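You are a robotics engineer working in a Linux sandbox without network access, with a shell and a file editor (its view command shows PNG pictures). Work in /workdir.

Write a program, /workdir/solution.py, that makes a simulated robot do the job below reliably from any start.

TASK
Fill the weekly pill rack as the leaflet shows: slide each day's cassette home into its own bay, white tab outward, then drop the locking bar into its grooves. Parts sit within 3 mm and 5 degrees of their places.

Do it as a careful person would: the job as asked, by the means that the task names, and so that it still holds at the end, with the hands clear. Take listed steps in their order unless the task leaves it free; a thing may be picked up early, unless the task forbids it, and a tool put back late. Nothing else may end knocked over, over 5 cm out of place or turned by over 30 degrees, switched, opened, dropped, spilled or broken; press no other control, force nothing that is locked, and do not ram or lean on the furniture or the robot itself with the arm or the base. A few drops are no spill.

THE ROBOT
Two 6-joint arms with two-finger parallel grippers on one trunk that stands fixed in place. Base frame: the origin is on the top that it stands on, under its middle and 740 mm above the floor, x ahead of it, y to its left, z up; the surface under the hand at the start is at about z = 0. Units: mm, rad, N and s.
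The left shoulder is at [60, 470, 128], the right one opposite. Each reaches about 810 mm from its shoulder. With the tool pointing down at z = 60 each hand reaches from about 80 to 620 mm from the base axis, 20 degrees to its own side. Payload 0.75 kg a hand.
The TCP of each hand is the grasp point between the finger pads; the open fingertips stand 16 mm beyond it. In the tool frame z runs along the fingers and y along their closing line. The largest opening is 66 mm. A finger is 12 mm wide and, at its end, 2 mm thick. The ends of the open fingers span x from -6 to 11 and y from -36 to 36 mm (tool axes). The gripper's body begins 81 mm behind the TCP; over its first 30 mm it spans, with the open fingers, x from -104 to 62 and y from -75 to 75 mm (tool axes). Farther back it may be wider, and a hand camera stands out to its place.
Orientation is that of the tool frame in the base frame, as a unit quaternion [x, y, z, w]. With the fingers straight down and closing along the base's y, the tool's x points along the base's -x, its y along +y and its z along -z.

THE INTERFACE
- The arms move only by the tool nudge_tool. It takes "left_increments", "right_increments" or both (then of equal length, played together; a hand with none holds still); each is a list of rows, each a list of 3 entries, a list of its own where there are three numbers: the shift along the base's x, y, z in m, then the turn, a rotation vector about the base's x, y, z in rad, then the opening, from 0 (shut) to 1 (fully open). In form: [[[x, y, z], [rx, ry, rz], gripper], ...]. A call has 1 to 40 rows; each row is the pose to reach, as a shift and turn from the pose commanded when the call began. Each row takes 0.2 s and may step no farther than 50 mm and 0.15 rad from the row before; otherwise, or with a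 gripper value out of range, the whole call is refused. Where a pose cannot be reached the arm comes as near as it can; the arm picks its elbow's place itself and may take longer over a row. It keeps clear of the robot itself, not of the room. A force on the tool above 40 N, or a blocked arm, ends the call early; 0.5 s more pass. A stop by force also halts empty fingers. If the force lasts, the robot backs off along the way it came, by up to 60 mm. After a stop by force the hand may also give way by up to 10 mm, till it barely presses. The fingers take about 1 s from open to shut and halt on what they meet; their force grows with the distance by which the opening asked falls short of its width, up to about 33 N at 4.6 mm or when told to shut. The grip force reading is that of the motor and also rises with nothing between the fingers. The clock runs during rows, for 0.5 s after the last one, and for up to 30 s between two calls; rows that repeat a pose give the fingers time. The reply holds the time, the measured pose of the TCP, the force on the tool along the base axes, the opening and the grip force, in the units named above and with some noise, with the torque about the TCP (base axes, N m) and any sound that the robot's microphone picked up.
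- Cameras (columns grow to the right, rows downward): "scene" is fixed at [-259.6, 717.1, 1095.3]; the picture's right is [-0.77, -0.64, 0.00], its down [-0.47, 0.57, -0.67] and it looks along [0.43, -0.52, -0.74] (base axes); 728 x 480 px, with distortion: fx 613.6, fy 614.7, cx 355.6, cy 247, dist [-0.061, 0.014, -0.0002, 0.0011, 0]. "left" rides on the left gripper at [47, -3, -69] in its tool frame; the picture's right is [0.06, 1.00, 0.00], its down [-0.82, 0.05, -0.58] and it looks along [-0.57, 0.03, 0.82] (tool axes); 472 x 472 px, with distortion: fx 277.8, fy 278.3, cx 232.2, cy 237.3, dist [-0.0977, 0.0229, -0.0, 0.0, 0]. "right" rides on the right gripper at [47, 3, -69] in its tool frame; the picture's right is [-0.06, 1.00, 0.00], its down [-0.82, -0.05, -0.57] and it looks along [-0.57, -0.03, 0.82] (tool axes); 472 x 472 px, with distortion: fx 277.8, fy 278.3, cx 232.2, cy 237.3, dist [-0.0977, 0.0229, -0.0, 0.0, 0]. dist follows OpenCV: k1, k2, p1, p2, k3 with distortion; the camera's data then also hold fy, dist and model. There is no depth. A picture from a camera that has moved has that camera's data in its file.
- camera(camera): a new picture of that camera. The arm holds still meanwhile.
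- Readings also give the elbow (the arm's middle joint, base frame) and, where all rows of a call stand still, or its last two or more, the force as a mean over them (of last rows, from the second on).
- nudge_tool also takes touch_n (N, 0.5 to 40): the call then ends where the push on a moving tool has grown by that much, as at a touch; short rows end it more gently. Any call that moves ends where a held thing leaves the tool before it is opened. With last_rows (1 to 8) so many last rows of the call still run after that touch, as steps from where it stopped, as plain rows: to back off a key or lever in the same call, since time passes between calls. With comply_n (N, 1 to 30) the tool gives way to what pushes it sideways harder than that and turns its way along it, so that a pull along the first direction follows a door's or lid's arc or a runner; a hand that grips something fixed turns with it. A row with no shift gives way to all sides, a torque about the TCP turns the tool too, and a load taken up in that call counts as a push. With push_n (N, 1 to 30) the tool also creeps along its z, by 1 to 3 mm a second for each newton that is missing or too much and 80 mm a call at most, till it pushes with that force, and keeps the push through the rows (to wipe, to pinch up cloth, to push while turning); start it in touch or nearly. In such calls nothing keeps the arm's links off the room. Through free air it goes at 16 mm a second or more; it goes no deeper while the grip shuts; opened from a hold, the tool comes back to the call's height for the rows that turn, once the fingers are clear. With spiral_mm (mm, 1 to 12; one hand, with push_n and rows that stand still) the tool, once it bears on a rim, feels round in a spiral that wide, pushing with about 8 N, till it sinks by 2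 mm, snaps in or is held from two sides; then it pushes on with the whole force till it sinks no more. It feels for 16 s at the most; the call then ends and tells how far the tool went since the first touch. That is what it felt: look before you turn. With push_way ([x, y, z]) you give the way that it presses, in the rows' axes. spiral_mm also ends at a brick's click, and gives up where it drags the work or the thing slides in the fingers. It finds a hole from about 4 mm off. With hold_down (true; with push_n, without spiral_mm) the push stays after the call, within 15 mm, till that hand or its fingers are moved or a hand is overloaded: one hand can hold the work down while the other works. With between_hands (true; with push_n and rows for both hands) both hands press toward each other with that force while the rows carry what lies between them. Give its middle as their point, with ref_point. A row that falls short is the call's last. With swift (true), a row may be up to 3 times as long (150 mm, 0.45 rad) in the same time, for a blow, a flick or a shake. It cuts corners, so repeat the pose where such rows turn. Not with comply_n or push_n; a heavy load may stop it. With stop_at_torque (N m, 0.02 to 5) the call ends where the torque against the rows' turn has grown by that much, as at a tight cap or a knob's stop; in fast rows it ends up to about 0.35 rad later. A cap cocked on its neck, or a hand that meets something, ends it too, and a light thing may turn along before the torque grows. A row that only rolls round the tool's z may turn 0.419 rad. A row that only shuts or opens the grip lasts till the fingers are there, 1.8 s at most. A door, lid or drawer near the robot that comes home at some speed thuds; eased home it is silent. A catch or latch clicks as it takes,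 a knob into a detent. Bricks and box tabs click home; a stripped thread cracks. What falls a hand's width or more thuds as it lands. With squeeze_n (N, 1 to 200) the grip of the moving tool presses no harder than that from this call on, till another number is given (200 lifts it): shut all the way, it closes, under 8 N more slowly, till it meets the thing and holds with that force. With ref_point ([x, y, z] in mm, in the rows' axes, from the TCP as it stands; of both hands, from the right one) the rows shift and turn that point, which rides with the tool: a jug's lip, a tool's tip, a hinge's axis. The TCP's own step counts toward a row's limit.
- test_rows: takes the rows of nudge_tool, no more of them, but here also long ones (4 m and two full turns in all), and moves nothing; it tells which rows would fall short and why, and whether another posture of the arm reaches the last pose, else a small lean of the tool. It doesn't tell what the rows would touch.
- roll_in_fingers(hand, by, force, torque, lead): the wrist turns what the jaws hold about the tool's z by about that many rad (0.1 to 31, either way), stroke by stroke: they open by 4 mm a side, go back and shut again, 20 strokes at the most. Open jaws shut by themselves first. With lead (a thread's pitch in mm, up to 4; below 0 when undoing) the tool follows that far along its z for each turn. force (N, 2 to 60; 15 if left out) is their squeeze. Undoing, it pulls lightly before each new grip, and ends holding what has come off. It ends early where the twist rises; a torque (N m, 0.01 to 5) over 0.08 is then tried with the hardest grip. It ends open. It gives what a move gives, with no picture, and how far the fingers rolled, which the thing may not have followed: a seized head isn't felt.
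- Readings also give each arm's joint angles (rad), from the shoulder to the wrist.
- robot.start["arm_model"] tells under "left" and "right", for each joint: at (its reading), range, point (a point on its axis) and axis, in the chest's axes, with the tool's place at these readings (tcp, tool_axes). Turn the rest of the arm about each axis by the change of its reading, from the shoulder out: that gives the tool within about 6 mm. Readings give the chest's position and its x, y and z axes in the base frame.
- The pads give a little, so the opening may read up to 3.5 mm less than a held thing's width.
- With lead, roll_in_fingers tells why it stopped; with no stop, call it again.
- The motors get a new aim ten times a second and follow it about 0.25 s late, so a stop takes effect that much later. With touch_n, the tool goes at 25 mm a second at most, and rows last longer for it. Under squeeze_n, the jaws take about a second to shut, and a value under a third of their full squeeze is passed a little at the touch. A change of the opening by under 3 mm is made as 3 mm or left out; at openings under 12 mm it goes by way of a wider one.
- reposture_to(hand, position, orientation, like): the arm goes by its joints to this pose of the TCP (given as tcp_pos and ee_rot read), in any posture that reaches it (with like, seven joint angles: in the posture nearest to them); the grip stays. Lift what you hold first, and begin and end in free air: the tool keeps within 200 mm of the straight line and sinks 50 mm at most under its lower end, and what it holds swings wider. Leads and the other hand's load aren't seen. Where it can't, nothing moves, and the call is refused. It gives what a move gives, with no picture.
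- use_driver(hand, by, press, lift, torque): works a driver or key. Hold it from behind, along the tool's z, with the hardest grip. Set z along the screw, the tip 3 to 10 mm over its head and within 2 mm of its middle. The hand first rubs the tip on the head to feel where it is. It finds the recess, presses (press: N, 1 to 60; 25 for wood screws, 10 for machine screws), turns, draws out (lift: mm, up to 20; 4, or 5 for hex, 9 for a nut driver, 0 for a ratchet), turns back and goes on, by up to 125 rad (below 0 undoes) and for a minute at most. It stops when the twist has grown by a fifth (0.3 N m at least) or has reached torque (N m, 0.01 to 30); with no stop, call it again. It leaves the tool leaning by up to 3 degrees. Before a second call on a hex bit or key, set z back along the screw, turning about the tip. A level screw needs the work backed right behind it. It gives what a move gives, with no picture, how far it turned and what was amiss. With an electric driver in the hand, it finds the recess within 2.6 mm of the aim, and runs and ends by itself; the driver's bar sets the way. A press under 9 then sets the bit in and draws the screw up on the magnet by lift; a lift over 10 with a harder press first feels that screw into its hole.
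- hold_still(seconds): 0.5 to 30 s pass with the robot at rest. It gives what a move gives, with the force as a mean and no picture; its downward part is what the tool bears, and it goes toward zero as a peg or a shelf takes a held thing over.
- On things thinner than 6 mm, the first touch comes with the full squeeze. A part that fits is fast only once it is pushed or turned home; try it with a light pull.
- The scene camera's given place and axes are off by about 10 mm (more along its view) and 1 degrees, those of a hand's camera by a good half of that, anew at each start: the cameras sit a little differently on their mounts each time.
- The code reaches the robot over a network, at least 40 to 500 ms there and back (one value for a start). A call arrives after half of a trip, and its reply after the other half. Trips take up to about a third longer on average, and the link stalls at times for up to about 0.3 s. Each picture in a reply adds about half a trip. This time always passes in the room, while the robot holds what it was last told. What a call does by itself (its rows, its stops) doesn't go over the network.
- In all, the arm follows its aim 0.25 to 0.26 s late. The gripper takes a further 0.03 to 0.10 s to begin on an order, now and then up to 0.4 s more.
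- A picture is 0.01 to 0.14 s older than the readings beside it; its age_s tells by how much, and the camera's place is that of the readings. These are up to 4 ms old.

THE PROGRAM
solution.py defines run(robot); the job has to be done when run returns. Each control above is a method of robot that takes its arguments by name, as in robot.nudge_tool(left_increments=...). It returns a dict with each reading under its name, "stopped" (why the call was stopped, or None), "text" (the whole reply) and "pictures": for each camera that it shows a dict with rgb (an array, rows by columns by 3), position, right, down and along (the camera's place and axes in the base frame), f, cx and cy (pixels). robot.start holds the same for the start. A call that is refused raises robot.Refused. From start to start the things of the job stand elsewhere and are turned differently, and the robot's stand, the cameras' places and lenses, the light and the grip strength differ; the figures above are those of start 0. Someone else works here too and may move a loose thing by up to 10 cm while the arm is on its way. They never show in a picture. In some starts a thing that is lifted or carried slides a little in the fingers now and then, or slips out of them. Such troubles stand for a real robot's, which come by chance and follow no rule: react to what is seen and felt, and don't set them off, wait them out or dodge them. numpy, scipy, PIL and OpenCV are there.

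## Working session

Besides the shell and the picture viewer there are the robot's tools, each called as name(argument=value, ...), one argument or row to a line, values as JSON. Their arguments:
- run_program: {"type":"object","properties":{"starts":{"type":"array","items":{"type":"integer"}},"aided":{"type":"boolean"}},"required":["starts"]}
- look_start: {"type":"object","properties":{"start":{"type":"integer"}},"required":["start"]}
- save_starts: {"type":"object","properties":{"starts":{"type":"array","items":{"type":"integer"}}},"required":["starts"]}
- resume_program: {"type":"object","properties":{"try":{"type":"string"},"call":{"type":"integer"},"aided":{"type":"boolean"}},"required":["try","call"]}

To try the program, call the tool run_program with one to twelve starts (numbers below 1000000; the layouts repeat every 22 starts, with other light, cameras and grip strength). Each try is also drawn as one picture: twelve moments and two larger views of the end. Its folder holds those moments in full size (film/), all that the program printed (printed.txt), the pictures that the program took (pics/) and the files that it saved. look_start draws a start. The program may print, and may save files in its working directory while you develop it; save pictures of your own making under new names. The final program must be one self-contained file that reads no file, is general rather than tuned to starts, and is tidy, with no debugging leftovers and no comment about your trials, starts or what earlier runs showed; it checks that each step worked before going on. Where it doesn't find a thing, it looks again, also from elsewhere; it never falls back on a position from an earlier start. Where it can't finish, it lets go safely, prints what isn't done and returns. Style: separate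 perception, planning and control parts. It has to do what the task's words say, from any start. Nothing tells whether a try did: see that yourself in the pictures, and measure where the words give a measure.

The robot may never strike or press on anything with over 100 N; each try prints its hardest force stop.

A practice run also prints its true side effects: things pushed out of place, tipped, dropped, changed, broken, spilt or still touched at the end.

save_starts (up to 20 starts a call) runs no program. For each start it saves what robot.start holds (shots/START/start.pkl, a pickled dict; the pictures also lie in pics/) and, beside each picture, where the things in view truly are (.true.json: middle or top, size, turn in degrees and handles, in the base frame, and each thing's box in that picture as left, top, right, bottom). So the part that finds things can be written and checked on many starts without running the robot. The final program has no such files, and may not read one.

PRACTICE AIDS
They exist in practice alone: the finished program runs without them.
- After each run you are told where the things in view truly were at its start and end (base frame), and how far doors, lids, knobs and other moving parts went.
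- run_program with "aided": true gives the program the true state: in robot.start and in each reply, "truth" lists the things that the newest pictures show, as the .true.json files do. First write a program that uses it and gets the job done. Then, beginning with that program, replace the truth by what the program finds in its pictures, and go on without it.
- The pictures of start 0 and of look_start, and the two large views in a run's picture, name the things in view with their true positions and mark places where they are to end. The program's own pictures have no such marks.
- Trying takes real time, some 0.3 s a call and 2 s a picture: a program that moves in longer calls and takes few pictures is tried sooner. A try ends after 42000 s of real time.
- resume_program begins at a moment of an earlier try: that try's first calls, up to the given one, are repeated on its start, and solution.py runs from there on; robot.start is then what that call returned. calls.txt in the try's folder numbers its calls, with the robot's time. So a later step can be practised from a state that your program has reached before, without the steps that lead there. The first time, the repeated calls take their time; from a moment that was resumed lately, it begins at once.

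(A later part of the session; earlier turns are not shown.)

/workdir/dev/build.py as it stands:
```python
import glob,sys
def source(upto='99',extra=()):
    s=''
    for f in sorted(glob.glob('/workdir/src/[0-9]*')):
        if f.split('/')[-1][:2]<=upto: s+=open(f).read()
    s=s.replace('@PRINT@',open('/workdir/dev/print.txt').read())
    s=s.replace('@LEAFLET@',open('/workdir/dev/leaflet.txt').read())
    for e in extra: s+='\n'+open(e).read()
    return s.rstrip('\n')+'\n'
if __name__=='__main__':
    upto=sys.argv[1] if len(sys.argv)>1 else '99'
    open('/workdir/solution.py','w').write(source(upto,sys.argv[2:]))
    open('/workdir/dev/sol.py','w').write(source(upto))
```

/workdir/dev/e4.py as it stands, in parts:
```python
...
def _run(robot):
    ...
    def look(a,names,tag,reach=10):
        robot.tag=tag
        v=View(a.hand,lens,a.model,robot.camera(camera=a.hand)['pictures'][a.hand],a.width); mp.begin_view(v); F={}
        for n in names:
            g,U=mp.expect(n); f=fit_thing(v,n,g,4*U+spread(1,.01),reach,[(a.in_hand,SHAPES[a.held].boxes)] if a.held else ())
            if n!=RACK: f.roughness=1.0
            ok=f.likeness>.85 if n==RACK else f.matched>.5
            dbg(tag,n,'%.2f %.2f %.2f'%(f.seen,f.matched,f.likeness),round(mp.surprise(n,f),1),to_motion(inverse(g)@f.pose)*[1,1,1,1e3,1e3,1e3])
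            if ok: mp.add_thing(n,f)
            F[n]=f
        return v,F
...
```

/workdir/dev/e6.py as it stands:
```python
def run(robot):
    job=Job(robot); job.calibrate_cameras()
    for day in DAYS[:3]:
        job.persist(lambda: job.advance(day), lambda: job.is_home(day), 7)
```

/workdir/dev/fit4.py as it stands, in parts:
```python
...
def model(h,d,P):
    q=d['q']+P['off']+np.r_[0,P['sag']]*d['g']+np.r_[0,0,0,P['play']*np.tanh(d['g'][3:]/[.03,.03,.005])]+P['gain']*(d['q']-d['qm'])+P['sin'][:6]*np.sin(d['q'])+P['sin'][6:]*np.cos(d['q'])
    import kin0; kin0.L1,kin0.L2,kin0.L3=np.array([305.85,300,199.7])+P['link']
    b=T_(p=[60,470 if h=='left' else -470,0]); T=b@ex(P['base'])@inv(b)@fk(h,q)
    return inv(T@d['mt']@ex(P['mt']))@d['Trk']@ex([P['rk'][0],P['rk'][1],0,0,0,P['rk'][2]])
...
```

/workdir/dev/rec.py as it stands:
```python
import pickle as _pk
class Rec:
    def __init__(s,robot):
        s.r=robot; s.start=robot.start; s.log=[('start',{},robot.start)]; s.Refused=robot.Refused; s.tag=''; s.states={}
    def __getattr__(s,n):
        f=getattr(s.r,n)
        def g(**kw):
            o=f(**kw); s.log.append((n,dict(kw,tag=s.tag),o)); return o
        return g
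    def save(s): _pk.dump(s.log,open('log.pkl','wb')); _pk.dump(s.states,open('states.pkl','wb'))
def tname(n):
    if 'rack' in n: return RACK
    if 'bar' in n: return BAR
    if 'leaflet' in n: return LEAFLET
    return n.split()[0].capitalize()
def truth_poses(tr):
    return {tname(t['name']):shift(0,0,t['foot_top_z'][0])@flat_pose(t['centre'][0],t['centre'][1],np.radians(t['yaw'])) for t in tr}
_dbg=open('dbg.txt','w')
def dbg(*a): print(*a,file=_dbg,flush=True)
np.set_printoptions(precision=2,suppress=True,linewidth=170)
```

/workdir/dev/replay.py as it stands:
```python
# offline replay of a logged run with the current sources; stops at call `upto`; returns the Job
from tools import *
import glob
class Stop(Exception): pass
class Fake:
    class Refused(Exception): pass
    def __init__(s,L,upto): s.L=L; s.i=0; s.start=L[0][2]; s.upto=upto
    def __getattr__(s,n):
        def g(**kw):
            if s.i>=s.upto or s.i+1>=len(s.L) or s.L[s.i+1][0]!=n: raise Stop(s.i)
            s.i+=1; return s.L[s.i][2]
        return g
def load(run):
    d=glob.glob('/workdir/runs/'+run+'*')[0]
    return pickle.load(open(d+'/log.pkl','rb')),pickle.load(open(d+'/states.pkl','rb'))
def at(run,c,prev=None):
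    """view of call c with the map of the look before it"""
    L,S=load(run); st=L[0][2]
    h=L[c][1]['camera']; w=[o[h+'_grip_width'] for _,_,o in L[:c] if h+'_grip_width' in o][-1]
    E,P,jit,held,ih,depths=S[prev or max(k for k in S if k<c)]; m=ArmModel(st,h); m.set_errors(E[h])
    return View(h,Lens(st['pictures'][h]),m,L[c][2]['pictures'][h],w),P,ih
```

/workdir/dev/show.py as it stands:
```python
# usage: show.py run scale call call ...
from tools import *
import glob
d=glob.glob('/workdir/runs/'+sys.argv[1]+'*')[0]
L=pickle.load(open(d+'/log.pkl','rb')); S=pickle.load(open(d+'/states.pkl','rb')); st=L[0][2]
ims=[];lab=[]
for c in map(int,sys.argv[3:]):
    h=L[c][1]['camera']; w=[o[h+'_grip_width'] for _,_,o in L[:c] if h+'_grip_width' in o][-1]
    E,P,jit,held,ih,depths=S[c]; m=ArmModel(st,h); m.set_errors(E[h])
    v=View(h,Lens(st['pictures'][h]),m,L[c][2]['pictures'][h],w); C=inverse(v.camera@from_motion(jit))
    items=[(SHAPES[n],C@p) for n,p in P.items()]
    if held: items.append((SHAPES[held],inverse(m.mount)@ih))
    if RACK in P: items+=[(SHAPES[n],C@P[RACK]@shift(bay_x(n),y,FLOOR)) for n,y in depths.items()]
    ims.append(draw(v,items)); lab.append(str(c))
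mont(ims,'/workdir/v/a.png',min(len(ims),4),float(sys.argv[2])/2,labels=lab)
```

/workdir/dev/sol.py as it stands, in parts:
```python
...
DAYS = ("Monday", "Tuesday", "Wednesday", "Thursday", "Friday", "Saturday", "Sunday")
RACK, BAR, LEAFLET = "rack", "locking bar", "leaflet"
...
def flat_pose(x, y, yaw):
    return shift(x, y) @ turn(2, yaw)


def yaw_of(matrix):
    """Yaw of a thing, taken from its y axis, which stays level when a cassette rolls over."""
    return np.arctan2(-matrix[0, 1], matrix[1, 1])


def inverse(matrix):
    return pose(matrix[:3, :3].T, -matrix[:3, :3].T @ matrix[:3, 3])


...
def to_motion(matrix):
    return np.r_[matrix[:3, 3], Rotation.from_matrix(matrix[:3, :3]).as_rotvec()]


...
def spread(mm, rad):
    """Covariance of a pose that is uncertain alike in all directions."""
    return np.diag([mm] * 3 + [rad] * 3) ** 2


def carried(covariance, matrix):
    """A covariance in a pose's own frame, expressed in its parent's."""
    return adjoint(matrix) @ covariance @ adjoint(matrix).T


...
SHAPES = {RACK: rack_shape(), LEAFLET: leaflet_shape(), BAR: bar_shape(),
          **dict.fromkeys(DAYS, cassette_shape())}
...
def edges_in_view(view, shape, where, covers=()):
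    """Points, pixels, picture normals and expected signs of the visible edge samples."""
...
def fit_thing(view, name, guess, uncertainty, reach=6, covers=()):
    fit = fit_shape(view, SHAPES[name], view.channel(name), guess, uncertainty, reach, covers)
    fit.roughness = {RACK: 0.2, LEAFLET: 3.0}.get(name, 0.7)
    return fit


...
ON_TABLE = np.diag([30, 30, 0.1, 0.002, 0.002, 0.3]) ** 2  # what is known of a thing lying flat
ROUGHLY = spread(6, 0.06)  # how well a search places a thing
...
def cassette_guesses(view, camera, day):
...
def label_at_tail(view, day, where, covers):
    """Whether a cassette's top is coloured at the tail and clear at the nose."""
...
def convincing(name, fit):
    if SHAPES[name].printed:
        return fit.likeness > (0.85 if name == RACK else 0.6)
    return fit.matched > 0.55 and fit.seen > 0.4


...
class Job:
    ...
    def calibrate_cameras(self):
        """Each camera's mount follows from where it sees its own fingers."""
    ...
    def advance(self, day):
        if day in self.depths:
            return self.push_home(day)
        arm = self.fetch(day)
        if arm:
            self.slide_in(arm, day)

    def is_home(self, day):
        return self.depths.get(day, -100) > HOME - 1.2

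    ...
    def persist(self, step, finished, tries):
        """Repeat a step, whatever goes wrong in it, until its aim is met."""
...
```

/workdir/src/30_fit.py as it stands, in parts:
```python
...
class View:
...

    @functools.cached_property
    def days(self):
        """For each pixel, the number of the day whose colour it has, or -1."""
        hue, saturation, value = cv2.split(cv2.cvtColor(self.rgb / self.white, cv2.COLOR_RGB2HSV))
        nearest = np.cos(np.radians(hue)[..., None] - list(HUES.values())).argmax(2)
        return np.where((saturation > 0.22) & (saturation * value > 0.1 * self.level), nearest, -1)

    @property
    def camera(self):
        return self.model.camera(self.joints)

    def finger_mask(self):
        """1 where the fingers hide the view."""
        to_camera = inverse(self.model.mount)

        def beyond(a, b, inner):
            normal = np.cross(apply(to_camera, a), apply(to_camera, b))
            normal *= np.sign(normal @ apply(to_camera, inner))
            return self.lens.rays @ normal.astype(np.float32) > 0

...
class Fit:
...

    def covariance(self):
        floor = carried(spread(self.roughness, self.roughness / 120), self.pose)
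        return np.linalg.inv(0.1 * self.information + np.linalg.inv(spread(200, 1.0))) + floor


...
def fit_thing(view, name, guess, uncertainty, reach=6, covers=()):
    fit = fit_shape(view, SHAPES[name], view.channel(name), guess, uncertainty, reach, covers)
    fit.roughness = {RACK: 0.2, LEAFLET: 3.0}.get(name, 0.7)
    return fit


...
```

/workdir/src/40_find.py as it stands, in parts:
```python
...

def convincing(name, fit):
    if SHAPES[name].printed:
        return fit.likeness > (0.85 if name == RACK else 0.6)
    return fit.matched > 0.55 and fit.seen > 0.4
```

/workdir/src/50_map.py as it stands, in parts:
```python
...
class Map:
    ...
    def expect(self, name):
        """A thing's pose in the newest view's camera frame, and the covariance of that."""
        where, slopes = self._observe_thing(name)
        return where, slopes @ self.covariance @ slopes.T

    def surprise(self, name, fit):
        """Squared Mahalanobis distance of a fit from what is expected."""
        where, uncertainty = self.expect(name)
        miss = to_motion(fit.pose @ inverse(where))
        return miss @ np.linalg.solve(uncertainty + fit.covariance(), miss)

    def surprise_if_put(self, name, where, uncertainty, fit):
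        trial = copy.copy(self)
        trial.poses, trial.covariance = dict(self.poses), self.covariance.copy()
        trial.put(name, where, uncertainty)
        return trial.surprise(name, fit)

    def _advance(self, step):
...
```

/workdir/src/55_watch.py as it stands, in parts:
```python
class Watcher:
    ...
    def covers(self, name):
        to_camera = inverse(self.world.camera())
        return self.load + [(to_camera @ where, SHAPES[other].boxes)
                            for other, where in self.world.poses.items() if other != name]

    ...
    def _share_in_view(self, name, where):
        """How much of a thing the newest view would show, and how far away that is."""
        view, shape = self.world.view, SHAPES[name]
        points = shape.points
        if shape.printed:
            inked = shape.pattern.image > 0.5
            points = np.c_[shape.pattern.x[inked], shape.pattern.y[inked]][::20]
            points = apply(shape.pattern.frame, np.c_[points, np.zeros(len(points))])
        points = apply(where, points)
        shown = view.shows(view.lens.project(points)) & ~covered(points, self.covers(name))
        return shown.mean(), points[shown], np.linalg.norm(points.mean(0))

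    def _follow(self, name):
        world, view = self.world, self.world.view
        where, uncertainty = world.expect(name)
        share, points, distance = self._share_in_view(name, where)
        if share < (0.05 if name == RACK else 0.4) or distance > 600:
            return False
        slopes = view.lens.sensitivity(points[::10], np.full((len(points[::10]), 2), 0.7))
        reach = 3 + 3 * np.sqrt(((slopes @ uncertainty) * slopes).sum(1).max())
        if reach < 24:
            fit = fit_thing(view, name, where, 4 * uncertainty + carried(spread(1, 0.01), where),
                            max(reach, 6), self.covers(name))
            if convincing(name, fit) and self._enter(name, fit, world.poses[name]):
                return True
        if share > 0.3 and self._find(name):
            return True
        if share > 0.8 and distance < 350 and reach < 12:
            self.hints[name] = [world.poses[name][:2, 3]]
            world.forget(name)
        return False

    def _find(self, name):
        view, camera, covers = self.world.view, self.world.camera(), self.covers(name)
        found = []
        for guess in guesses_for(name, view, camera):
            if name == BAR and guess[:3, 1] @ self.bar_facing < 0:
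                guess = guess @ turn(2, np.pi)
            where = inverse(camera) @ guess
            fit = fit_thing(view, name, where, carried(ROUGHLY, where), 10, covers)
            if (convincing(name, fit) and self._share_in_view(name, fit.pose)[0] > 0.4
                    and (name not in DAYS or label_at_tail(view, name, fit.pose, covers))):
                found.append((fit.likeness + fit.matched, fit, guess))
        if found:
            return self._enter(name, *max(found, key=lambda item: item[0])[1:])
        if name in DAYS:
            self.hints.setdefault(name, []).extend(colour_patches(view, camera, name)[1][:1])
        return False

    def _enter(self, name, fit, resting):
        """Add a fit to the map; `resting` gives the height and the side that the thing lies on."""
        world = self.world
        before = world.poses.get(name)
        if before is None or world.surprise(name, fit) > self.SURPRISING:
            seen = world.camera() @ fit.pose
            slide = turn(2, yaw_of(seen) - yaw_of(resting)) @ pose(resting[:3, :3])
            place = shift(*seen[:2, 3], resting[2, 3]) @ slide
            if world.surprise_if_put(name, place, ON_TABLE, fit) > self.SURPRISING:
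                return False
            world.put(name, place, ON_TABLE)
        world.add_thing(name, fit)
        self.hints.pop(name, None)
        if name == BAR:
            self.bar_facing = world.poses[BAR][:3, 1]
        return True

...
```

```bash
cd /workdir && cat dev/tools.py dev/mont.py && cat runs/009*/dbg.txt | head -60 && cd dev && python show.py 009 1.4 23 25 27
```

```text
import pickle,sys,cv2,numpy as np,time
sys.path.insert(0,'/workdir/dev')
import sol
from sol import *
from mont import mont
np.set_printoptions(precision=2,suppress=True,linewidth=170)
def tname(n):
    if 'rack' in n: return RACK
    if 'bar' in n: return BAR
    if 'leaflet' in n: return LEAFLET
    return n.split()[0].capitalize()
def truth_poses(tr):
    return {tname(t['name']):shift(0,0,t['foot_top_z'][0])@flat_pose(t['centre'][0],t['centre'][1],np.radians(t['yaw'])) for t in tr}
def draw(view,items,scale=2,extra=None):
    im=np.clip(view.rgb[...,::-1],0,255).astype(np.uint8)
    im=cv2.resize(im,None,fx=scale,fy=scale,interpolation=cv2.INTER_CUBIC)
    for shape,where in items:
        _,px,_,_,_=edges_in_view(view,shape,where)
        for p in px:
            cv2.circle(im,tuple(np.round(((p+0.5)*scale-0.5)*16).astype(int)),10,(255,0,255),-1,cv2.LINE_AA,4)
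    return im
def load_views(path,errors=None):
    L=pickle.load(open(path,'rb')); st=L[0][2]
    lens=Lens(st['pictures']['right']); M={h:ArmModel(st,h) for h in HANDS}
    if errors:
        for h in M: M[h].set_errors(errors[h])
    w={h:66 for h in HANDS}; out=[]
    for i,(n,kw,o) in enumerate(L):
        for h in HANDS: w[h]=o.get(h+'_grip_width',w[h])
        if n=='camera' and kw['camera'] in HANDS:
            h=kw['camera']; out.append((kw['tag'],(h,lens,M[h],o['pictures'][h],w[h]),truth_poses(o['truth']) if 'truth' in o else None))
    return out,M
def crop(view,items,centre,half,scale,raw=None):
    c=np.round(centre).astype(int); im=np.clip(view.rgb[...,::-1],0,255).astype(np.uint8) if raw is None else raw[...,::-1].copy()
    A=np.array([[scale,0,scale*(half-c[0])],[0,scale,scale*(half-c[1])]],float)
    im=cv2.warpAffine(im,A,(2*half*scale,)*2,flags=cv2.INTER_CUBIC)
    for shape,where in items:
        for p in edges_in_view(view,shape,where)[1]:
            cv2.circle(im,tuple(np.round((A@np.r_[p,1])*16).astype(int)),14,(255,0,255),-1,cv2.LINE_AA,4)
    return im
def refine(params,build,data,iters=4,reach=2.5,verbose=True):
    """data: list of [view,image,pose,uncertainty]; params: names of sol constants"""
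    for it in range(iters):
        shape=build(); D=[]
        for p in params:
            setattr(sol,p,getattr(sol,p)+1e-3); s2=build(); setattr(sol,p,getattr(sol,p)-1e-3)
            if len(s2.points)!=len(shape.points):
                setattr(sol,p,getattr(sol,p)-1e-3); s2=build(); setattr(sol,p,getattr(sol,p)+1e-3); D.append((shape.points-s2.points)/1e-3)
            else: D.append((s2.points-shape.points)/1e-3)
        D=np.array(D); H=np.eye(len(params))*.5; g=np.zeros(len(params)); res=[]
        for d in data:
            v,im,where,U=d[:4]; f=fit_shape(v,shape,im,where,U,3); d[2]=f.pose
            pts,px,nm,sg,_=edges_in_view(v,shape,f.pose)
            off=edge_offsets(v,im,px,nm,sg,reach*(2 if it==0 else 1)); k=~np.isnan(off); pts,nm,off=pts[k],nm[k],off[k]
            idx=np.linalg.norm(apply(inverse(f.pose),pts)[:,None]-shape.points,axis=2).argmin(1)
            J=v.lens.sensitivity(pts,nm); Jp=np.einsum('nc,pnc->np',J[:,:3]@f.pose[:3,:3],D[:,idx])
            w=1/(1+(off/(2 if it<2 else .7))**2); A=J.T@(J*w[:,None])+np.linalg.inv(U)+(f.information if shape.printed else 0); Bm=J.T@(Jp*w[:,None])
            H+=Jp.T@(Jp*w[:,None])-Bm.T@np.linalg.solve(A,Bm); g+=Jp.T@(w*off)-(0 if shape.printed else Bm.T@np.linalg.solve(A,J.T@(w*off))); res+=list(np.abs(off))
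        st=np.linalg.solve(H,g)
        for p,s in zip(params,st): setattr(sol,p,getattr(sol,p)+s)
    if verbose: print('median px %.2f'%np.median(res),{p:(round(float(getattr(sol,p)),2),round(float(e),2)) for p,e in zip(params,np.sqrt(np.diag(np.linalg.inv(H))))})
import cv2,sys,numpy as np
def mont(files,out,cols=3,scale=1.0,rot=True,labels=None):
    ims=[]
    for k,f in enumerate(files):
        im=cv2.imread(f) if isinstance(f,str) else f
        if rot and im.shape[0]==im.shape[1]: im=im[::-1,::-1].copy()
        im=cv2.resize(im,None,fx=scale,fy=scale,interpolation=cv2.INTER_CUBIC if scale>1 else cv2.INTER_AREA)
        cv2.putText(im,labels[k] if labels else (f.split('/')[-1][:-4] if isinstance(f,str) else str(k)),(3,14),0,0.5,(255,0,255),1)
        ims.append(im)
    H=max(i.shape[0] for i in ims);W=max(i.shape[1] for i in ims)
    rows=(len(ims)+cols-1)//cols
    M=np.zeros((rows*H,cols*W,3),np.uint8)
    for k,i in enumerate(ims): M[k//cols*H:k//cols*H+i.shape[0],k%cols*W:k%cols*W+i.shape[1]]=i
    cv2.imwrite(out,M)
if __name__=='__main__':
    mont(sys.argv[4:],sys.argv[1],int(sys.argv[2]),float(sys.argv[3]))
> recover  call 12
  look#15 r Mon,Sun,rac,lea
  look#17 r Wed,Thu,Fri,Mon,Sun,loc,Sat,rac
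  look#19 r Wed,Fri,lea,rac,Sun
  look#21 r Wed,Tue,rac,Fri
> pick Monday right  call 21
  look#23 r 
!! Trouble the Monday is not where it was call 23
> recover  call 23
  look#25 r Thu,loc,rac
  look#27 r Thu,loc,lea,Mon,rac,Sun
> pick Monday right  call 27
  look#29 r 
!! Trouble the Monday is not where it was call 29
> recover  call 29
  look#31 r Thu,loc,rac
  look#33 r Thu,loc,lea,Mon,rac,Sun
> pick Monday right  call 33
  look#35 r 
!! Trouble the Monday is not where it was call 35
> recover  call 35
  look#37 r Thu,loc,rac,Mon
> pick Monday right  call 37
  look#39 r 
!! Trouble the Monday is not where it was call 39
> recover  call 39
  look#41 r Thu,loc,rac,Mon
> pick Monday right  call 41
  look#43 r 
!! Trouble the Monday is not where it was call 43
> recover  call 43
  look#45 r Thu,loc,rac
  look#47 r Thu,loc,lea,Mon,rac,Sun
> pick Monday right  call 47
  look#49 r 
!! Trouble the Monday is not where it was call 49
> recover  call 49
  look#51 r Thu,loc,rac
  look#53 r Thu,loc,lea,Mon,rac,Sun
> pick Monday right  call 53
  look#55 r 
!! Trouble the Monday is not where it was call 55
```

View /workdir/start0/pics/000_scene.png

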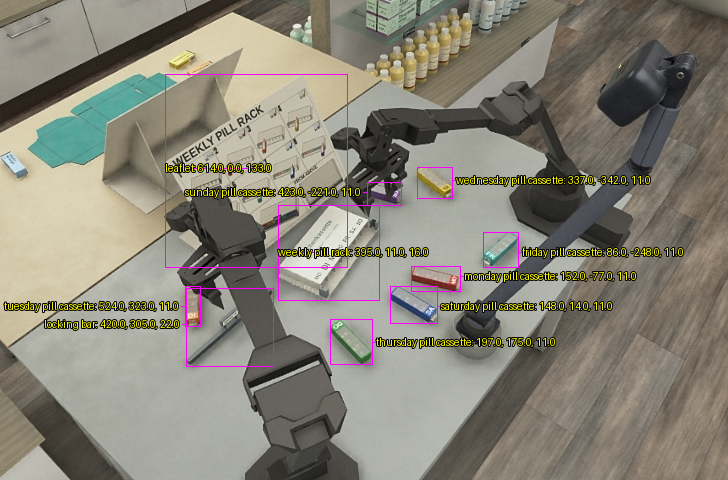

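View /workdir/v/a.png

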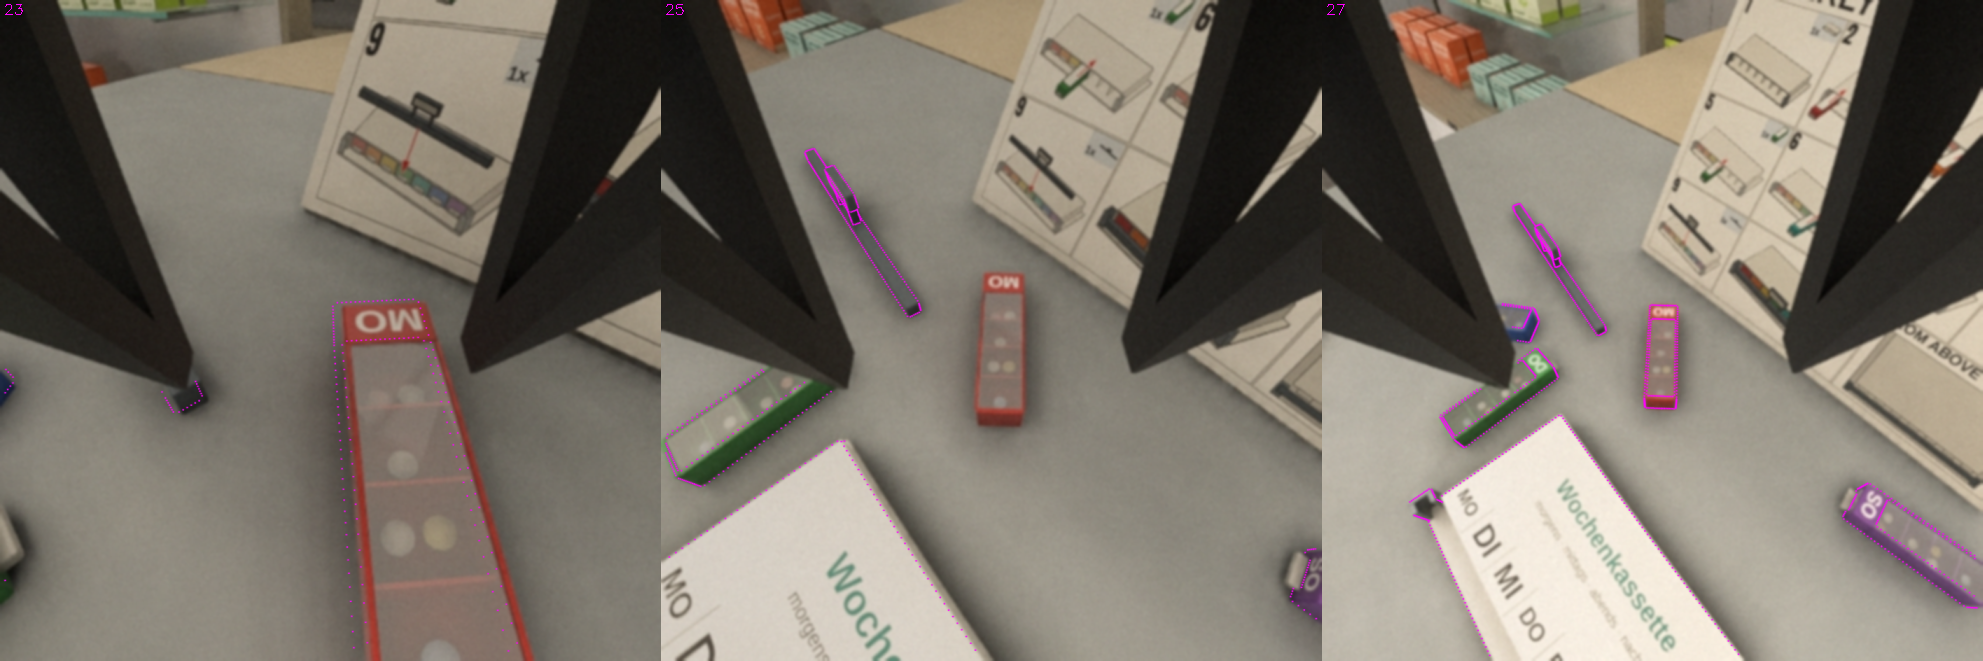

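```bash
cd /workdir/dev && cat > t6.py <<'E'
from replay import *
for c,prev in ((23,21),(25,21)):
    v,P,ih=at('009',c,prev)
    cam=v.camera; where=inverse(cam)@P['Monday']
    print(c,'cam',cam[:3,3],'mon',P['Monday'][:3,3],np.degrees(yaw_of(P['Monday'])))
    for reach in (10,20,28):
        f=fit_thing(v,'Monday',where,carried(ROUGHLY,where),reach)
        print(reach,f.seen,f.matched,to_motion(inverse(where)@f.pose),label_at_tail(v,'Monday',f.pose,[]))
    for g in cassette_guesses(v,cam,'Monday'):
        w=inverse(cam)@g; f=fit_thing(v,'Monday',w,carried(ROUGHLY,w),10)
        print(' guess',to_motion(inverse(P['Monday'])@g),f.seen,f.matched,label_at_tail(v,'Monday',f.pose,[]))
E
python t6.py
```

```text
23 cam [412.85 -46.05 106.44] mon [460.02 -25.56   0.  ] 132.31388926036288
10 0.7526315789473684 0.8671328671328671 [-2.3   1.91  0.35 -0.   -0.   -0.01] True
20 0.7201834862385321 0.8152866242038217 [-3.06  1.42 -0.16  0.    0.03 -0.01] True
28 0.7526315789473684 0.8741258741258742 [-2.27  1.92  0.38 -0.   -0.   -0.01] True
 guess [ -4.69 -10.21  -0.     0.    -0.    -0.01] 1.0 0.5596330275229358 False
 guess [ 354.34 -639.23   -0.01    0.     -0.      0.52] 0.25229357798165136 0.6727272727272727 False
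 guess [-4.65 -3.01 -0.   -0.   -0.    3.14] 0.9308755760368663 0.3316831683168317 False
 guess [ 350.77 -632.98   -0.01    0.      0.     -2.62] 0.27391304347826084 0.6190476190476191 True
25 cam [ 359.22 -120.23  226.17] mon [460.02 -25.56   0.  ] 132.31388926036288
10 1.0 0.926605504587156 [-1.35  1.66  0.48  0.01  0.   -0.  ] True
20 1.0 0.9174311926605505 [-1.33  1.68  0.51  0.01 -0.   -0.  ] True
28 1.0 0.9128440366972477 [-1.32  1.66  0.48  0.01 -0.   -0.  ] True
 guess [-1.5  -8.25 -0.    0.   -0.   -0.01] 1.0 0.8302752293577982 True
 guess [-1.46 -1.05 -0.   -0.   -0.    3.14] 1.0 0.8302752293577982 False
```

```bash
cd /workdir/dev && cat > t6.py <<'E'
from replay import *
v,P,ih=at('009',25,21)
cam=v.camera; where=inverse(cam)@P['Monday']
f0=fit_thing(v,'Monday',where,carried(ROUGHLY,where),10)
for g in cassette_guesses(v,cam,'Monday')[:1]:
  for reach in (10,14,20):
    w=inverse(cam)@g; f=fit_thing(v,'Monday',w,carried(ROUGHLY,w),reach)
    print(' guess',reach,to_motion(inverse(f0.pose)@f.pose)*[1,1,1,1e3,1e3,1e3],f.seen,f.matched)
E
python t6.py; cat t5.py
```

```text
 guess 10 [  0.    -3.51   0.91 140.1   -4.72   3.19] 1.0 0.8302752293577982
 guess 14 [  0.    -3.56   0.85 139.68  -4.87   3.12] 1.0 0.8302752293577982
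 guess 20 [-0.13 -0.36 -0.48 -4.05  3.86  0.88] 1.0 0.9357798165137615
from tools import *
import json
lens=None; rows=[]
for n in range(38):
    st=pickle.load(open(f'/workdir/shots/{n}/start.pkl','rb'))
    lens=lens or Lens(st['pictures']['right'])
    for h in HANDS:
        m=ArmModel(st,h); v=View(h,lens,m,st['pictures'][h],66)
        T=truth_poses(json.load(open(f'/workdir/shots/{n}/pics/000_{h}.true.json'))['things'])
        hsv=cv2.cvtColor(v.rgb/v.white,cv2.COLOR_RGB2HSV)
        for d in DAYS:
            if d not in T: continue
            g=inverse(v.camera)@T[d]
            c=lens.project(apply(g,[[0,0,11]]))[0]
            if not v.shows(c[None])[0] or g[2,3]>520: continue
            mask,spots=colour_patches(v,v.camera,d)
            gs=cassette_guesses(v,v.camera,d)
            fs=[fit_thing(v,d,inverse(v.camera)@q,adjoint(inverse(v.camera)@q)@ROUGHLY@adjoint(inverse(v.camera)@q).T,8) for q in gs]
            out=[]
            for f in fs:
                e=to_motion(inverse(g)@f.pose); out.append((round(f.matched,2),round(f.seen,2),int(np.hypot(*e[:2])),int(np.degrees(abs(e[5])))))
            out.sort(reverse=True)
            hs=None
            if fs:
                f=max(fs,key=lambda f:f.matched)
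                P=np.r_[box_points(box((-13,13),(-48,-30),(22,22.01)),2),box_points(box((-14,14),(-48,50),(3,18)),4)]
                k=sample(hsv,lens.project(apply(f.pose,P))[None])[0]; k=k[k[:,1]>np.percentile(k[:,1],70)]
                hs=np.median((k+[30,0,0])%[360,9,999]-[30,0,0],0)/[1,1,v.level]
            rows.append((n,h,d,int(g[2,3]),out,hs,v.white))
pickle.dump(rows,open('/tmp/rows.pkl','wb'))
for d in DAYS:
    R=[r for r in rows if r[2]==d]; good=[r for r in R if r[4] and r[4][0][2]<60 and r[4][0][3]<15 and r[4][0][0]>.6]
    H=np.array([r[5] for r in good])
    print(d,len(R),len(good),np.percentile(H,[0,50,100],axis=0).T.round(2).tolist() if good else '')
for r in rows:
    if not(r[4] and r[4][0][2]<60 and r[4][0][3]<15 and r[4][0][0]>.6): print(r[:4],[tuple(map(float,x)) for x in r[4][:2]])
```

```bash
cd /workdir && python - <<'E'
import re
p='src/55_watch.py'; s=open(p).read()
old=s[s.index("        if reach < 24:\n"):s.index("        if share > 0.3 and self._find(name):")]
new='''        for radius in {6, np.clip(reach, 6, 14), np.clip(reach, 6, 28)}:
            fits.append(self._fit(name, where, uncertainty, radius))
        fit = max(fits, key=lambda fit: fit.merit)
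        if convincing(name, fit) and self._enter(name, fit, world.poses[name]):
            return True
'''
s=s.replace(old,"        fits = []\n"+new)
s=s.replace('''        fits = []
        for radius in {6, np.clip(reach, 6, 14), np.clip(reach, 6, 28)}:
            fits.append(self._fit(name, where, uncertainty, radius))
        fit = max(fits, key=lambda fit: fit.merit)
''','''        fit = self._fit(name, where, uncertainty, {np.clip(reach, 6, 12), np.clip(reach, 6, 28)})
''')
s=s.replace('''    def _follow(self, name):''','''    def _fit(self, name, where, uncertainty, reaches):
        leeway = 4 * uncertainty + carried(spread(1, 0.01), where)
        return max((fit_thing(self.world.view, name, where, leeway, reach, self.covers(name))
                    for reach in reaches), key=lambda fit: fit.merit)

    def _follow(self, name):''')
s=s.replace('''            where = inverse(camera) @ guess
            fit = fit_thing(view, name, where, carried(ROUGHLY, where), 10, covers)
''','''            where, uncertainty = self.world.supposing(name, guess, ON_TABLE / 50).expect(name)
            leeway = np.linalg.inv(np.linalg.inv(uncertainty) + np.linalg.inv(carried(ROUGHLY, where)))
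            fit = self._fit(name, where, leeway / 2, (10, 20))
''')
s=s.replace("found.append((fit.likeness + fit.matched, fit, guess))","found.append((fit, guess))")
s=s.replace("self._enter(name, *max(found, key=lambda item: item[0])[1:])","self._enter(name, *max(found, key=lambda item: item[0].merit))")
s=s.replace("world.surprise_if_put(name, place, ON_TABLE, fit)","world.supposing(name, place, ON_TABLE).surprise(name, fit)")
open(p,'w').write(s)
p='src/50_map.py'; s=open(p).read()
s=s.replace('''    def surprise_if_put(self, name, where, uncertainty, fit):
''','''    def supposing(self, name, where, uncertainty):
        """A copy of the map, not to be updated, in which a thing is entered anew."""
''').replace("        return trial.surprise(name, fit)\n","        return trial\n")
open(p,'w').write(s)
p='src/30_fit.py'; s=open(p).read()
s=s.replace('''    def covariance(self):''','''    @property
    def merit(self):
        return self.matched + self.likeness

    def covariance(self):''')
open(p,'w').write(s)
E
python dev/build.py 80 dev/rec.py dev/e6.py dev/hook.py
```

```text
(no output)
```

run_program(
  starts=[0],
  aided=true,
)

```text
start 0: the program crashed; ended at 233 s after 140 calls; force stops 0; side effects: pw monday is still touched; picture: runs/010_start0/film.png
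truly, at the start (base frame, mm): weekly pill rack middle [395.0, 11.0, 16.0], turned -79.0 degrees; monday pill cassette middle [152.0, -77.0, 11.0], turned -69.0 degrees; tuesday pill cassette middle [524.0, 323.0, 11.0], turned -130.0 degrees; wednesday pill cassette middle [337.0, -342.0, 11.0], turned -101.0 degrees; thursday pill cassette middle [197.0, 175.0, 11.0], turned 79.0 degrees; friday pill cassette middle [86.0, -248.0, 11.0], turned 175.0 degrees; saturday pill cassette middle [148.0, 14.0, 11.0], turned -88.0 degrees; sunday pill cassette middle [423.0, -221.0, 11.0], turned -74.0 degrees; locking bar middle [420.0, 305.0, 22.0], turned -90.0 degrees; leaflet middle [614.0, 0.0, 133.0], turned -90.0 degrees
truly, at the end (base frame, mm): weekly pill rack middle [395.0, 11.0, 16.0], turned -79.0 degrees; monday pill cassette middle [274.0, 76.0, 55.0], turned -69.0 degrees; tuesday pill cassette middle [524.0, 323.0, 11.0], turned -130.0 degrees; wednesday pill cassette middle [337.0, -342.0, 11.0], turned -101.0 degrees; thursday pill cassette middle [197.0, 175.0, 11.0], turned 79.0 degrees; friday pill cassette middle [86.0, -248.0, 11.0], turned 175.0 degrees; saturday pill cassette middle [148.0, 14.0, 11.0], turned -88.0 degrees; sunday pill cassette middle [423.0, -221.0, 11.0], turned -74.0 degrees; locking bar middle [420.0, 305.0, 22.0], turned -90.0 degrees; leaflet middle [614.0, 0.0, 133.0], turned -90.0 degrees
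Trying again: the rack is not where it was.
Trying again: the rack is not where it was.
Trying again: the rack is not where it was.
Trying again: the rack is not where it was.
Trying again: the rack is not where it was.
Trying again: the rack is not where it was.
Trying again: the rack is not where it was.
Traceback (most recent call last):
  File "solution.py", line 1866, in run
    try: _run0(robot)
         ~~~~~^^^^^^^
  File "solution.py", line 1829, in run
    job.persist(lambda: job.advance(day), lambda: job.is_home(day), 7)
    ~~~~~~~~~~~^^^^^^^^^^^^^^^^^^^^^^^^^^^^^^^^^^^^^^^^^^^^^^^^^^^^^^^
  File "solution.py", line 1803, in persist
    raise Trouble("too many tries")
<run_path>.Trouble: too many tries
```

```bash
cd /workdir && head -24 runs/010*/dbg.txt; cd dev; python show.py 010 1.2 $(grep -o 'look#[0-9]*' ../runs/010*/dbg.txt | cut -c6- | sed -n '7,10p')
```

```text
> recover  call 12
  look#15 r lea
  look#17 r rac,Wed,Fri,lea,Tue
  look#19 r Wed
  look#21 r Sat,Wed,Thu,Mon,Fri
  look#23 r Wed,loc
  look#25 r Sat,rac,Thu,Mon,Fri
  look#28 l Sat,rac,Sun,Thu
> pick Monday left  call 28
  look#30 l Sat,Mon,rac
> slide_in left Monday call 36
  look#38 l  slid [-0.3  0.9 -0.8 12.2  3.1  9.2]
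!! Trouble the rack is not where it was call 38
> recover  call 38
> lay_down left  call 38
  look#40 l rac slid [-0.   0.   0.   0.9  3.   0.1]
  look#45 l Sat,Mon,rac
> pick Monday left  call 45
  look#47 l Sat,Mon,rac
> slide_in left Monday call 53
  look#55 l Thu slid [-0.1  1.  -1.  12.   1.5 -3.9]
!! Trouble the rack is not where it was call 55
> recover  call 55
> lay_down left  call 55
```

```bash
cd /workdir/dev; python show.py 010 1.3 30 38 40
```

```text
(no output)
```

View /workdir/v/a.png

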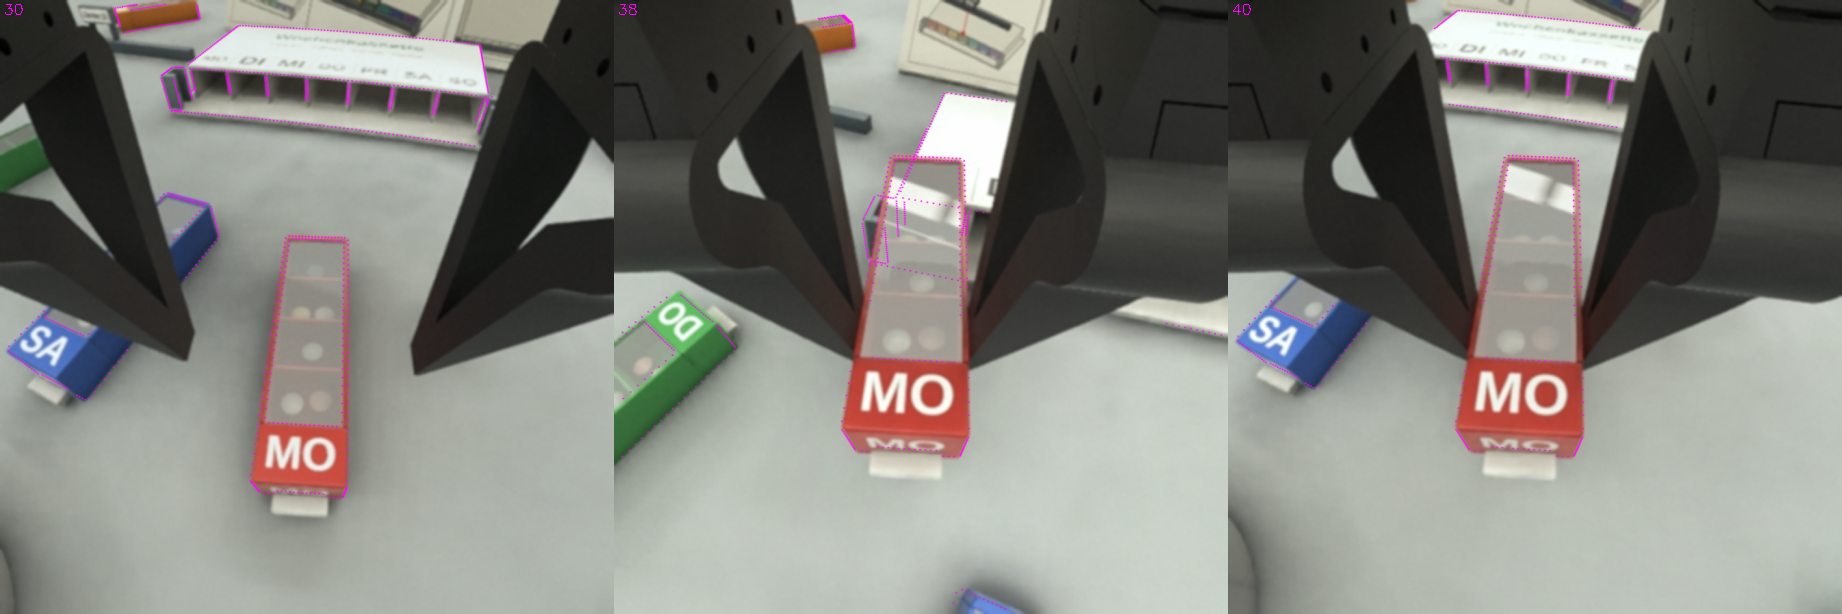

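```bash
cd /workdir/dev && cat > t7.py <<'E'
from replay import *
run=sys.argv[1]; L,S=load(run)
for c in map(int,sys.argv[2:]):
    v,P,ih=at(run,c,c); held=S[c][3]
    cam=v.camera; covers=[(inverse(v.model.mount)@ih,SHAPES[held].boxes)] if held else []
    covers+=[(inverse(cam)@p,SHAPES[n].boxes) for n,p in P.items() if n!=RACK]
    for off in ((0,0,0),(1.5,0,0),(0,-2,0.01),(6,0,0),(32,0,0),(0,10,0),(0,0,.1)):
        where=inverse(cam)@P[RACK]@flat_pose(*off)
        f=fit_thing(v,RACK,where,carried(np.diag([2,2,.5,.003,.003,.015])**2,where),8,covers)
        n=len(edges_in_view(v,SHAPES[RACK],f.pose,covers)[0])
        print(c,off,n,'%.2f %.2f %.2f'%(f.seen,f.matched,f.likeness),(to_motion(inverse(P[RACK])@cam@f.pose)*[1,1,1,1e3,1e3,1e3]).round(1))
E
python t7.py 010 30 38 40 55
```

```text
30 (0, 0, 0) 556 0.90 0.90 0.94 [ 0.1 -0.3  0.  -2.7  1.  -0.6]
30 (1.5, 0, 0) 556 0.90 0.90 0.94 [ 0.1 -0.3 -0.  -2.7  1.  -0.5]
30 (0, -2, 0.01) 556 0.90 0.90 0.94 [ 0.1 -0.3  0.  -2.8  1.1 -0.3]
30 (6, 0, 0) 556 0.90 0.90 0.94 [ 0.2 -0.3  0.  -2.7  1.  -0.7]
30 (32, 0, 0) 464 0.75 0.70 0.69 [32.5  0.3 -0.3 -3.  -0.  -4.6]
30 (0, 10, 0) 556 0.90 0.89 0.94 [ 0.1 -0.  -0.1 -2.3  1.1 -0.2]
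30 (0, 0, 0.1) 555 0.90 0.90 0.94 [ 0.1 -0.2 -0.  -2.6  1.8  2.9]
38 (0, 0, 0) 112 0.17 0.65 0.85 [ 1.  -0.4  0.2  1.5  2.3  0.9]
38 (1.5, 0, 0) 114 0.18 0.66 0.84 [ 1.1 -0.6  0.2  1.6  2.5  0.7]
38 (0, -2, 0.01) 114 0.18 0.67 0.82 [ 1.1 -0.8  0.3  1.8  2.5  1.8]
38 (6, 0, 0) 109 0.17 0.33 -0.09 [ 2.2 -2.1 -0.1  0.2 -1.7 33.3]
38 (32, 0, 0) 65 0.10 0.31 0.12 [ 31.   -0.8   0.1   0.3   0.7 -10. ]
38 (0, 10, 0) 112 0.17 0.69 0.81 [ 0.7  1.4 -0.1 -0.1 -0.8  5.2]
38 (0, 0, 0.1) 112 0.17 0.61 -0.05 [ 1.3 -1.4 -0.5 -0.3 -1.2 31.1]
40 (0, 0, 0) 278 0.45 0.96 0.95 [-0.1  0.4 -0.1 -1.   0.3 -0.5]
40 (1.5, 0, 0) 278 0.45 0.96 0.95 [-0.1  0.3 -0.1 -1.   0.3 -0.6]
40 (0, -2, 0.01) 278 0.45 0.96 0.95 [-0.1  0.2 -0.  -1.3  0.4  0.1]
40 (6, 0, 0) 278 0.45 0.96 0.95 [-0.   0.2 -0.  -1.2  0.1 -0.8]
40 (32, 0, 0) 294 0.48 0.79 0.70 [32.3  0.4 -0.2 -1.6 -1.7 -6.3]
40 (0, 10, 0) 278 0.45 0.96 0.95 [-0.5  1.6 -0.5  0.7  0.8  0.2]
40 (0, 0, 0.1) 277 0.45 0.97 0.95 [-0.2  0.3 -0.1 -1.3  1.7  6.3]
55 (0, 0, 0) 105 0.17 0.83 0.77 [-0.2 -1.1  0.2  0.8  1.8 -5.7]
55 (1.5, 0, 0) 107 0.17 0.94 0.63 [-0.3  1.  -0.  -2.3 -1.4 -1.6]
55 (0, -2, 0.01) 106 0.17 0.83 0.84 [-0.2 -1.2  0.3  0.6  1.7 -5.1]
55 (6, 0, 0) 64 0.10 0.24 0.38 [ 7.  -1.2 -0.2  0.3 -1.2 24.5]
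55 (32, 0, 0) 83 0.13 0.49 0.00 [33.5  1.2 -0.  -0.1  0.   6.6]
55 (0, 10, 0) 106 0.17 0.49 0.04 [ 0.5  6.1 -0.7 -0.1 -3.  23.7]
55 (0, 0, 0.1) 109 0.17 0.83 0.96 [-0.3  0.7  0.1 -1.1  0.7  8.8]
```

```bash
cd /workdir && python - <<'E'
p='src/40_find.py'; s=open(p).read()
s=s[:s.index("def convincing")]+'''def convincing(name, fit, followed=False):
    """A glimpse of the rack's edges will do where the map has foretold them."""
    if name == RACK and followed and 0.05 < fit.seen < 0.35 and fit.matched > 0.6:
        return True
    if SHAPES[name].printed:
        return fit.likeness > (0.85 if name == RACK else 0.6)
    return fit.matched > 0.55 and fit.seen > 0.4


'''
open(p,'w').write(s)
p='src/55_watch.py'; s=open(p).read()
s=s.replace('''        points = shape.points
        if shape.printed:
            inked''','''        points = shape.points
        if name == LEAFLET:
            inked''')
s=s.replace("if convincing(name, fit) and self._enter(name, fit, world.poses[name]):","if convincing(name, fit, followed=True) and self._enter(name, fit, world.poses[name]):")
s=s.replace("and self._share_in_view(name, fit.pose)[0] > 0.4","and self._share_in_view(name, fit.pose)[0] > 0.3")
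open(p,'w').write(s)
p='src/30_fit.py'; s=open(p).read()
s=s.replace("fit.roughness = {RACK: 0.2, LEAFLET: 3.0}.get(name, 0.7)","fit.roughness = {RACK: 0.2 if fit.seen > 0.35 else 0.5, LEAFLET: 3.0}.get(name, 0.7)")
open(p,'w').write(s)
E
cat > dev/e6.py <<'E'
def run(robot):
    job=Job(robot); job.calibrate_cameras()
    try:
        for day in DAYS[:3]:
            job.persist(lambda: job.advance(day), lambda: job.is_home(day), 5)
    except Trouble as t: print(t)
E
python dev/build.py 80 dev/rec.py dev/e6.py dev/hook.py
```

```text
(no output)
```

run_program(
  starts=[0],
  aided=true,
)

```text
start 0: the program ran to its end; ended at 53 s after 28 calls; force stops 0; side effects: none; picture: runs/011_start0/film.png
truly, at the start (base frame, mm): weekly pill rack middle [395.0, 11.0, 16.0], turned -79.0 degrees; monday pill cassette middle [152.0, -77.0, 11.0], turned -69.0 degrees; tuesday pill cassette middle [524.0, 323.0, 11.0], turned -130.0 degrees; wednesday pill cassette middle [337.0, -342.0, 11.0], turned -101.0 degrees; thursday pill cassette middle [197.0, 175.0, 11.0], turned 79.0 degrees; friday pill cassette middle [86.0, -248.0, 11.0], turned 175.0 degrees; saturday pill cassette middle [148.0, 14.0, 11.0], turned -88.0 degrees; sunday pill cassette middle [423.0, -221.0, 11.0], turned -74.0 degrees; locking bar middle [420.0, 305.0, 22.0], turned -90.0 degrees; leaflet middle [614.0, 0.0, 133.0], turned -90.0 degrees
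truly, at the end (base frame, mm): weekly pill rack middle [395.0, 11.0, 16.0], turned -79.0 degrees; monday pill cassette middle [152.0, -77.0, 11.0], turned -69.0 degrees; tuesday pill cassette middle [524.0, 323.0, 11.0], turned -130.0 degrees; wednesday pill cassette middle [337.0, -342.0, 11.0], turned -101.0 degrees; thursday pill cassette middle [197.0, 175.0, 11.0], turned 79.0 degrees; friday pill cassette middle [86.0, -248.0, 11.0], turned 175.0 degrees; saturday pill cassette middle [148.0, 14.0, 11.0], turned -88.0 degrees; sunday pill cassette middle [423.0, -221.0, 11.0], turned -74.0 degrees; locking bar middle [420.0, 305.0, 22.0], turned -90.0 degrees; leaflet middle [614.0, 0.0, 133.0], turned -90.0 degrees
Trying again: no way to move the locking bar.
Trying again: no way to move the locking bar.
Trying again: no way to move the locking bar.
Trying again: no way to move the locking bar.
Trying again: no way to move the locking bar.
too many tries
```

```bash
cd /workdir && head -12 runs/011*/dbg.txt; cd dev; python show.py 011 1.2 17 19 23 28
```

```text
> recover  call 12
  look#15 r lea
  look#17 r Fri,Wed,loc,Mon,lea,Tue
  look#19 r Wed
  look#21 r Fri,Wed,Thu,Sat,Mon
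  look#23 r Wed
  look#25 r Fri,Mon,Thu,Sat
  look#28 l Sun,rac,Sat
> recover  call 28
> recover  call 28
> recover  call 28
> recover  call 28
```

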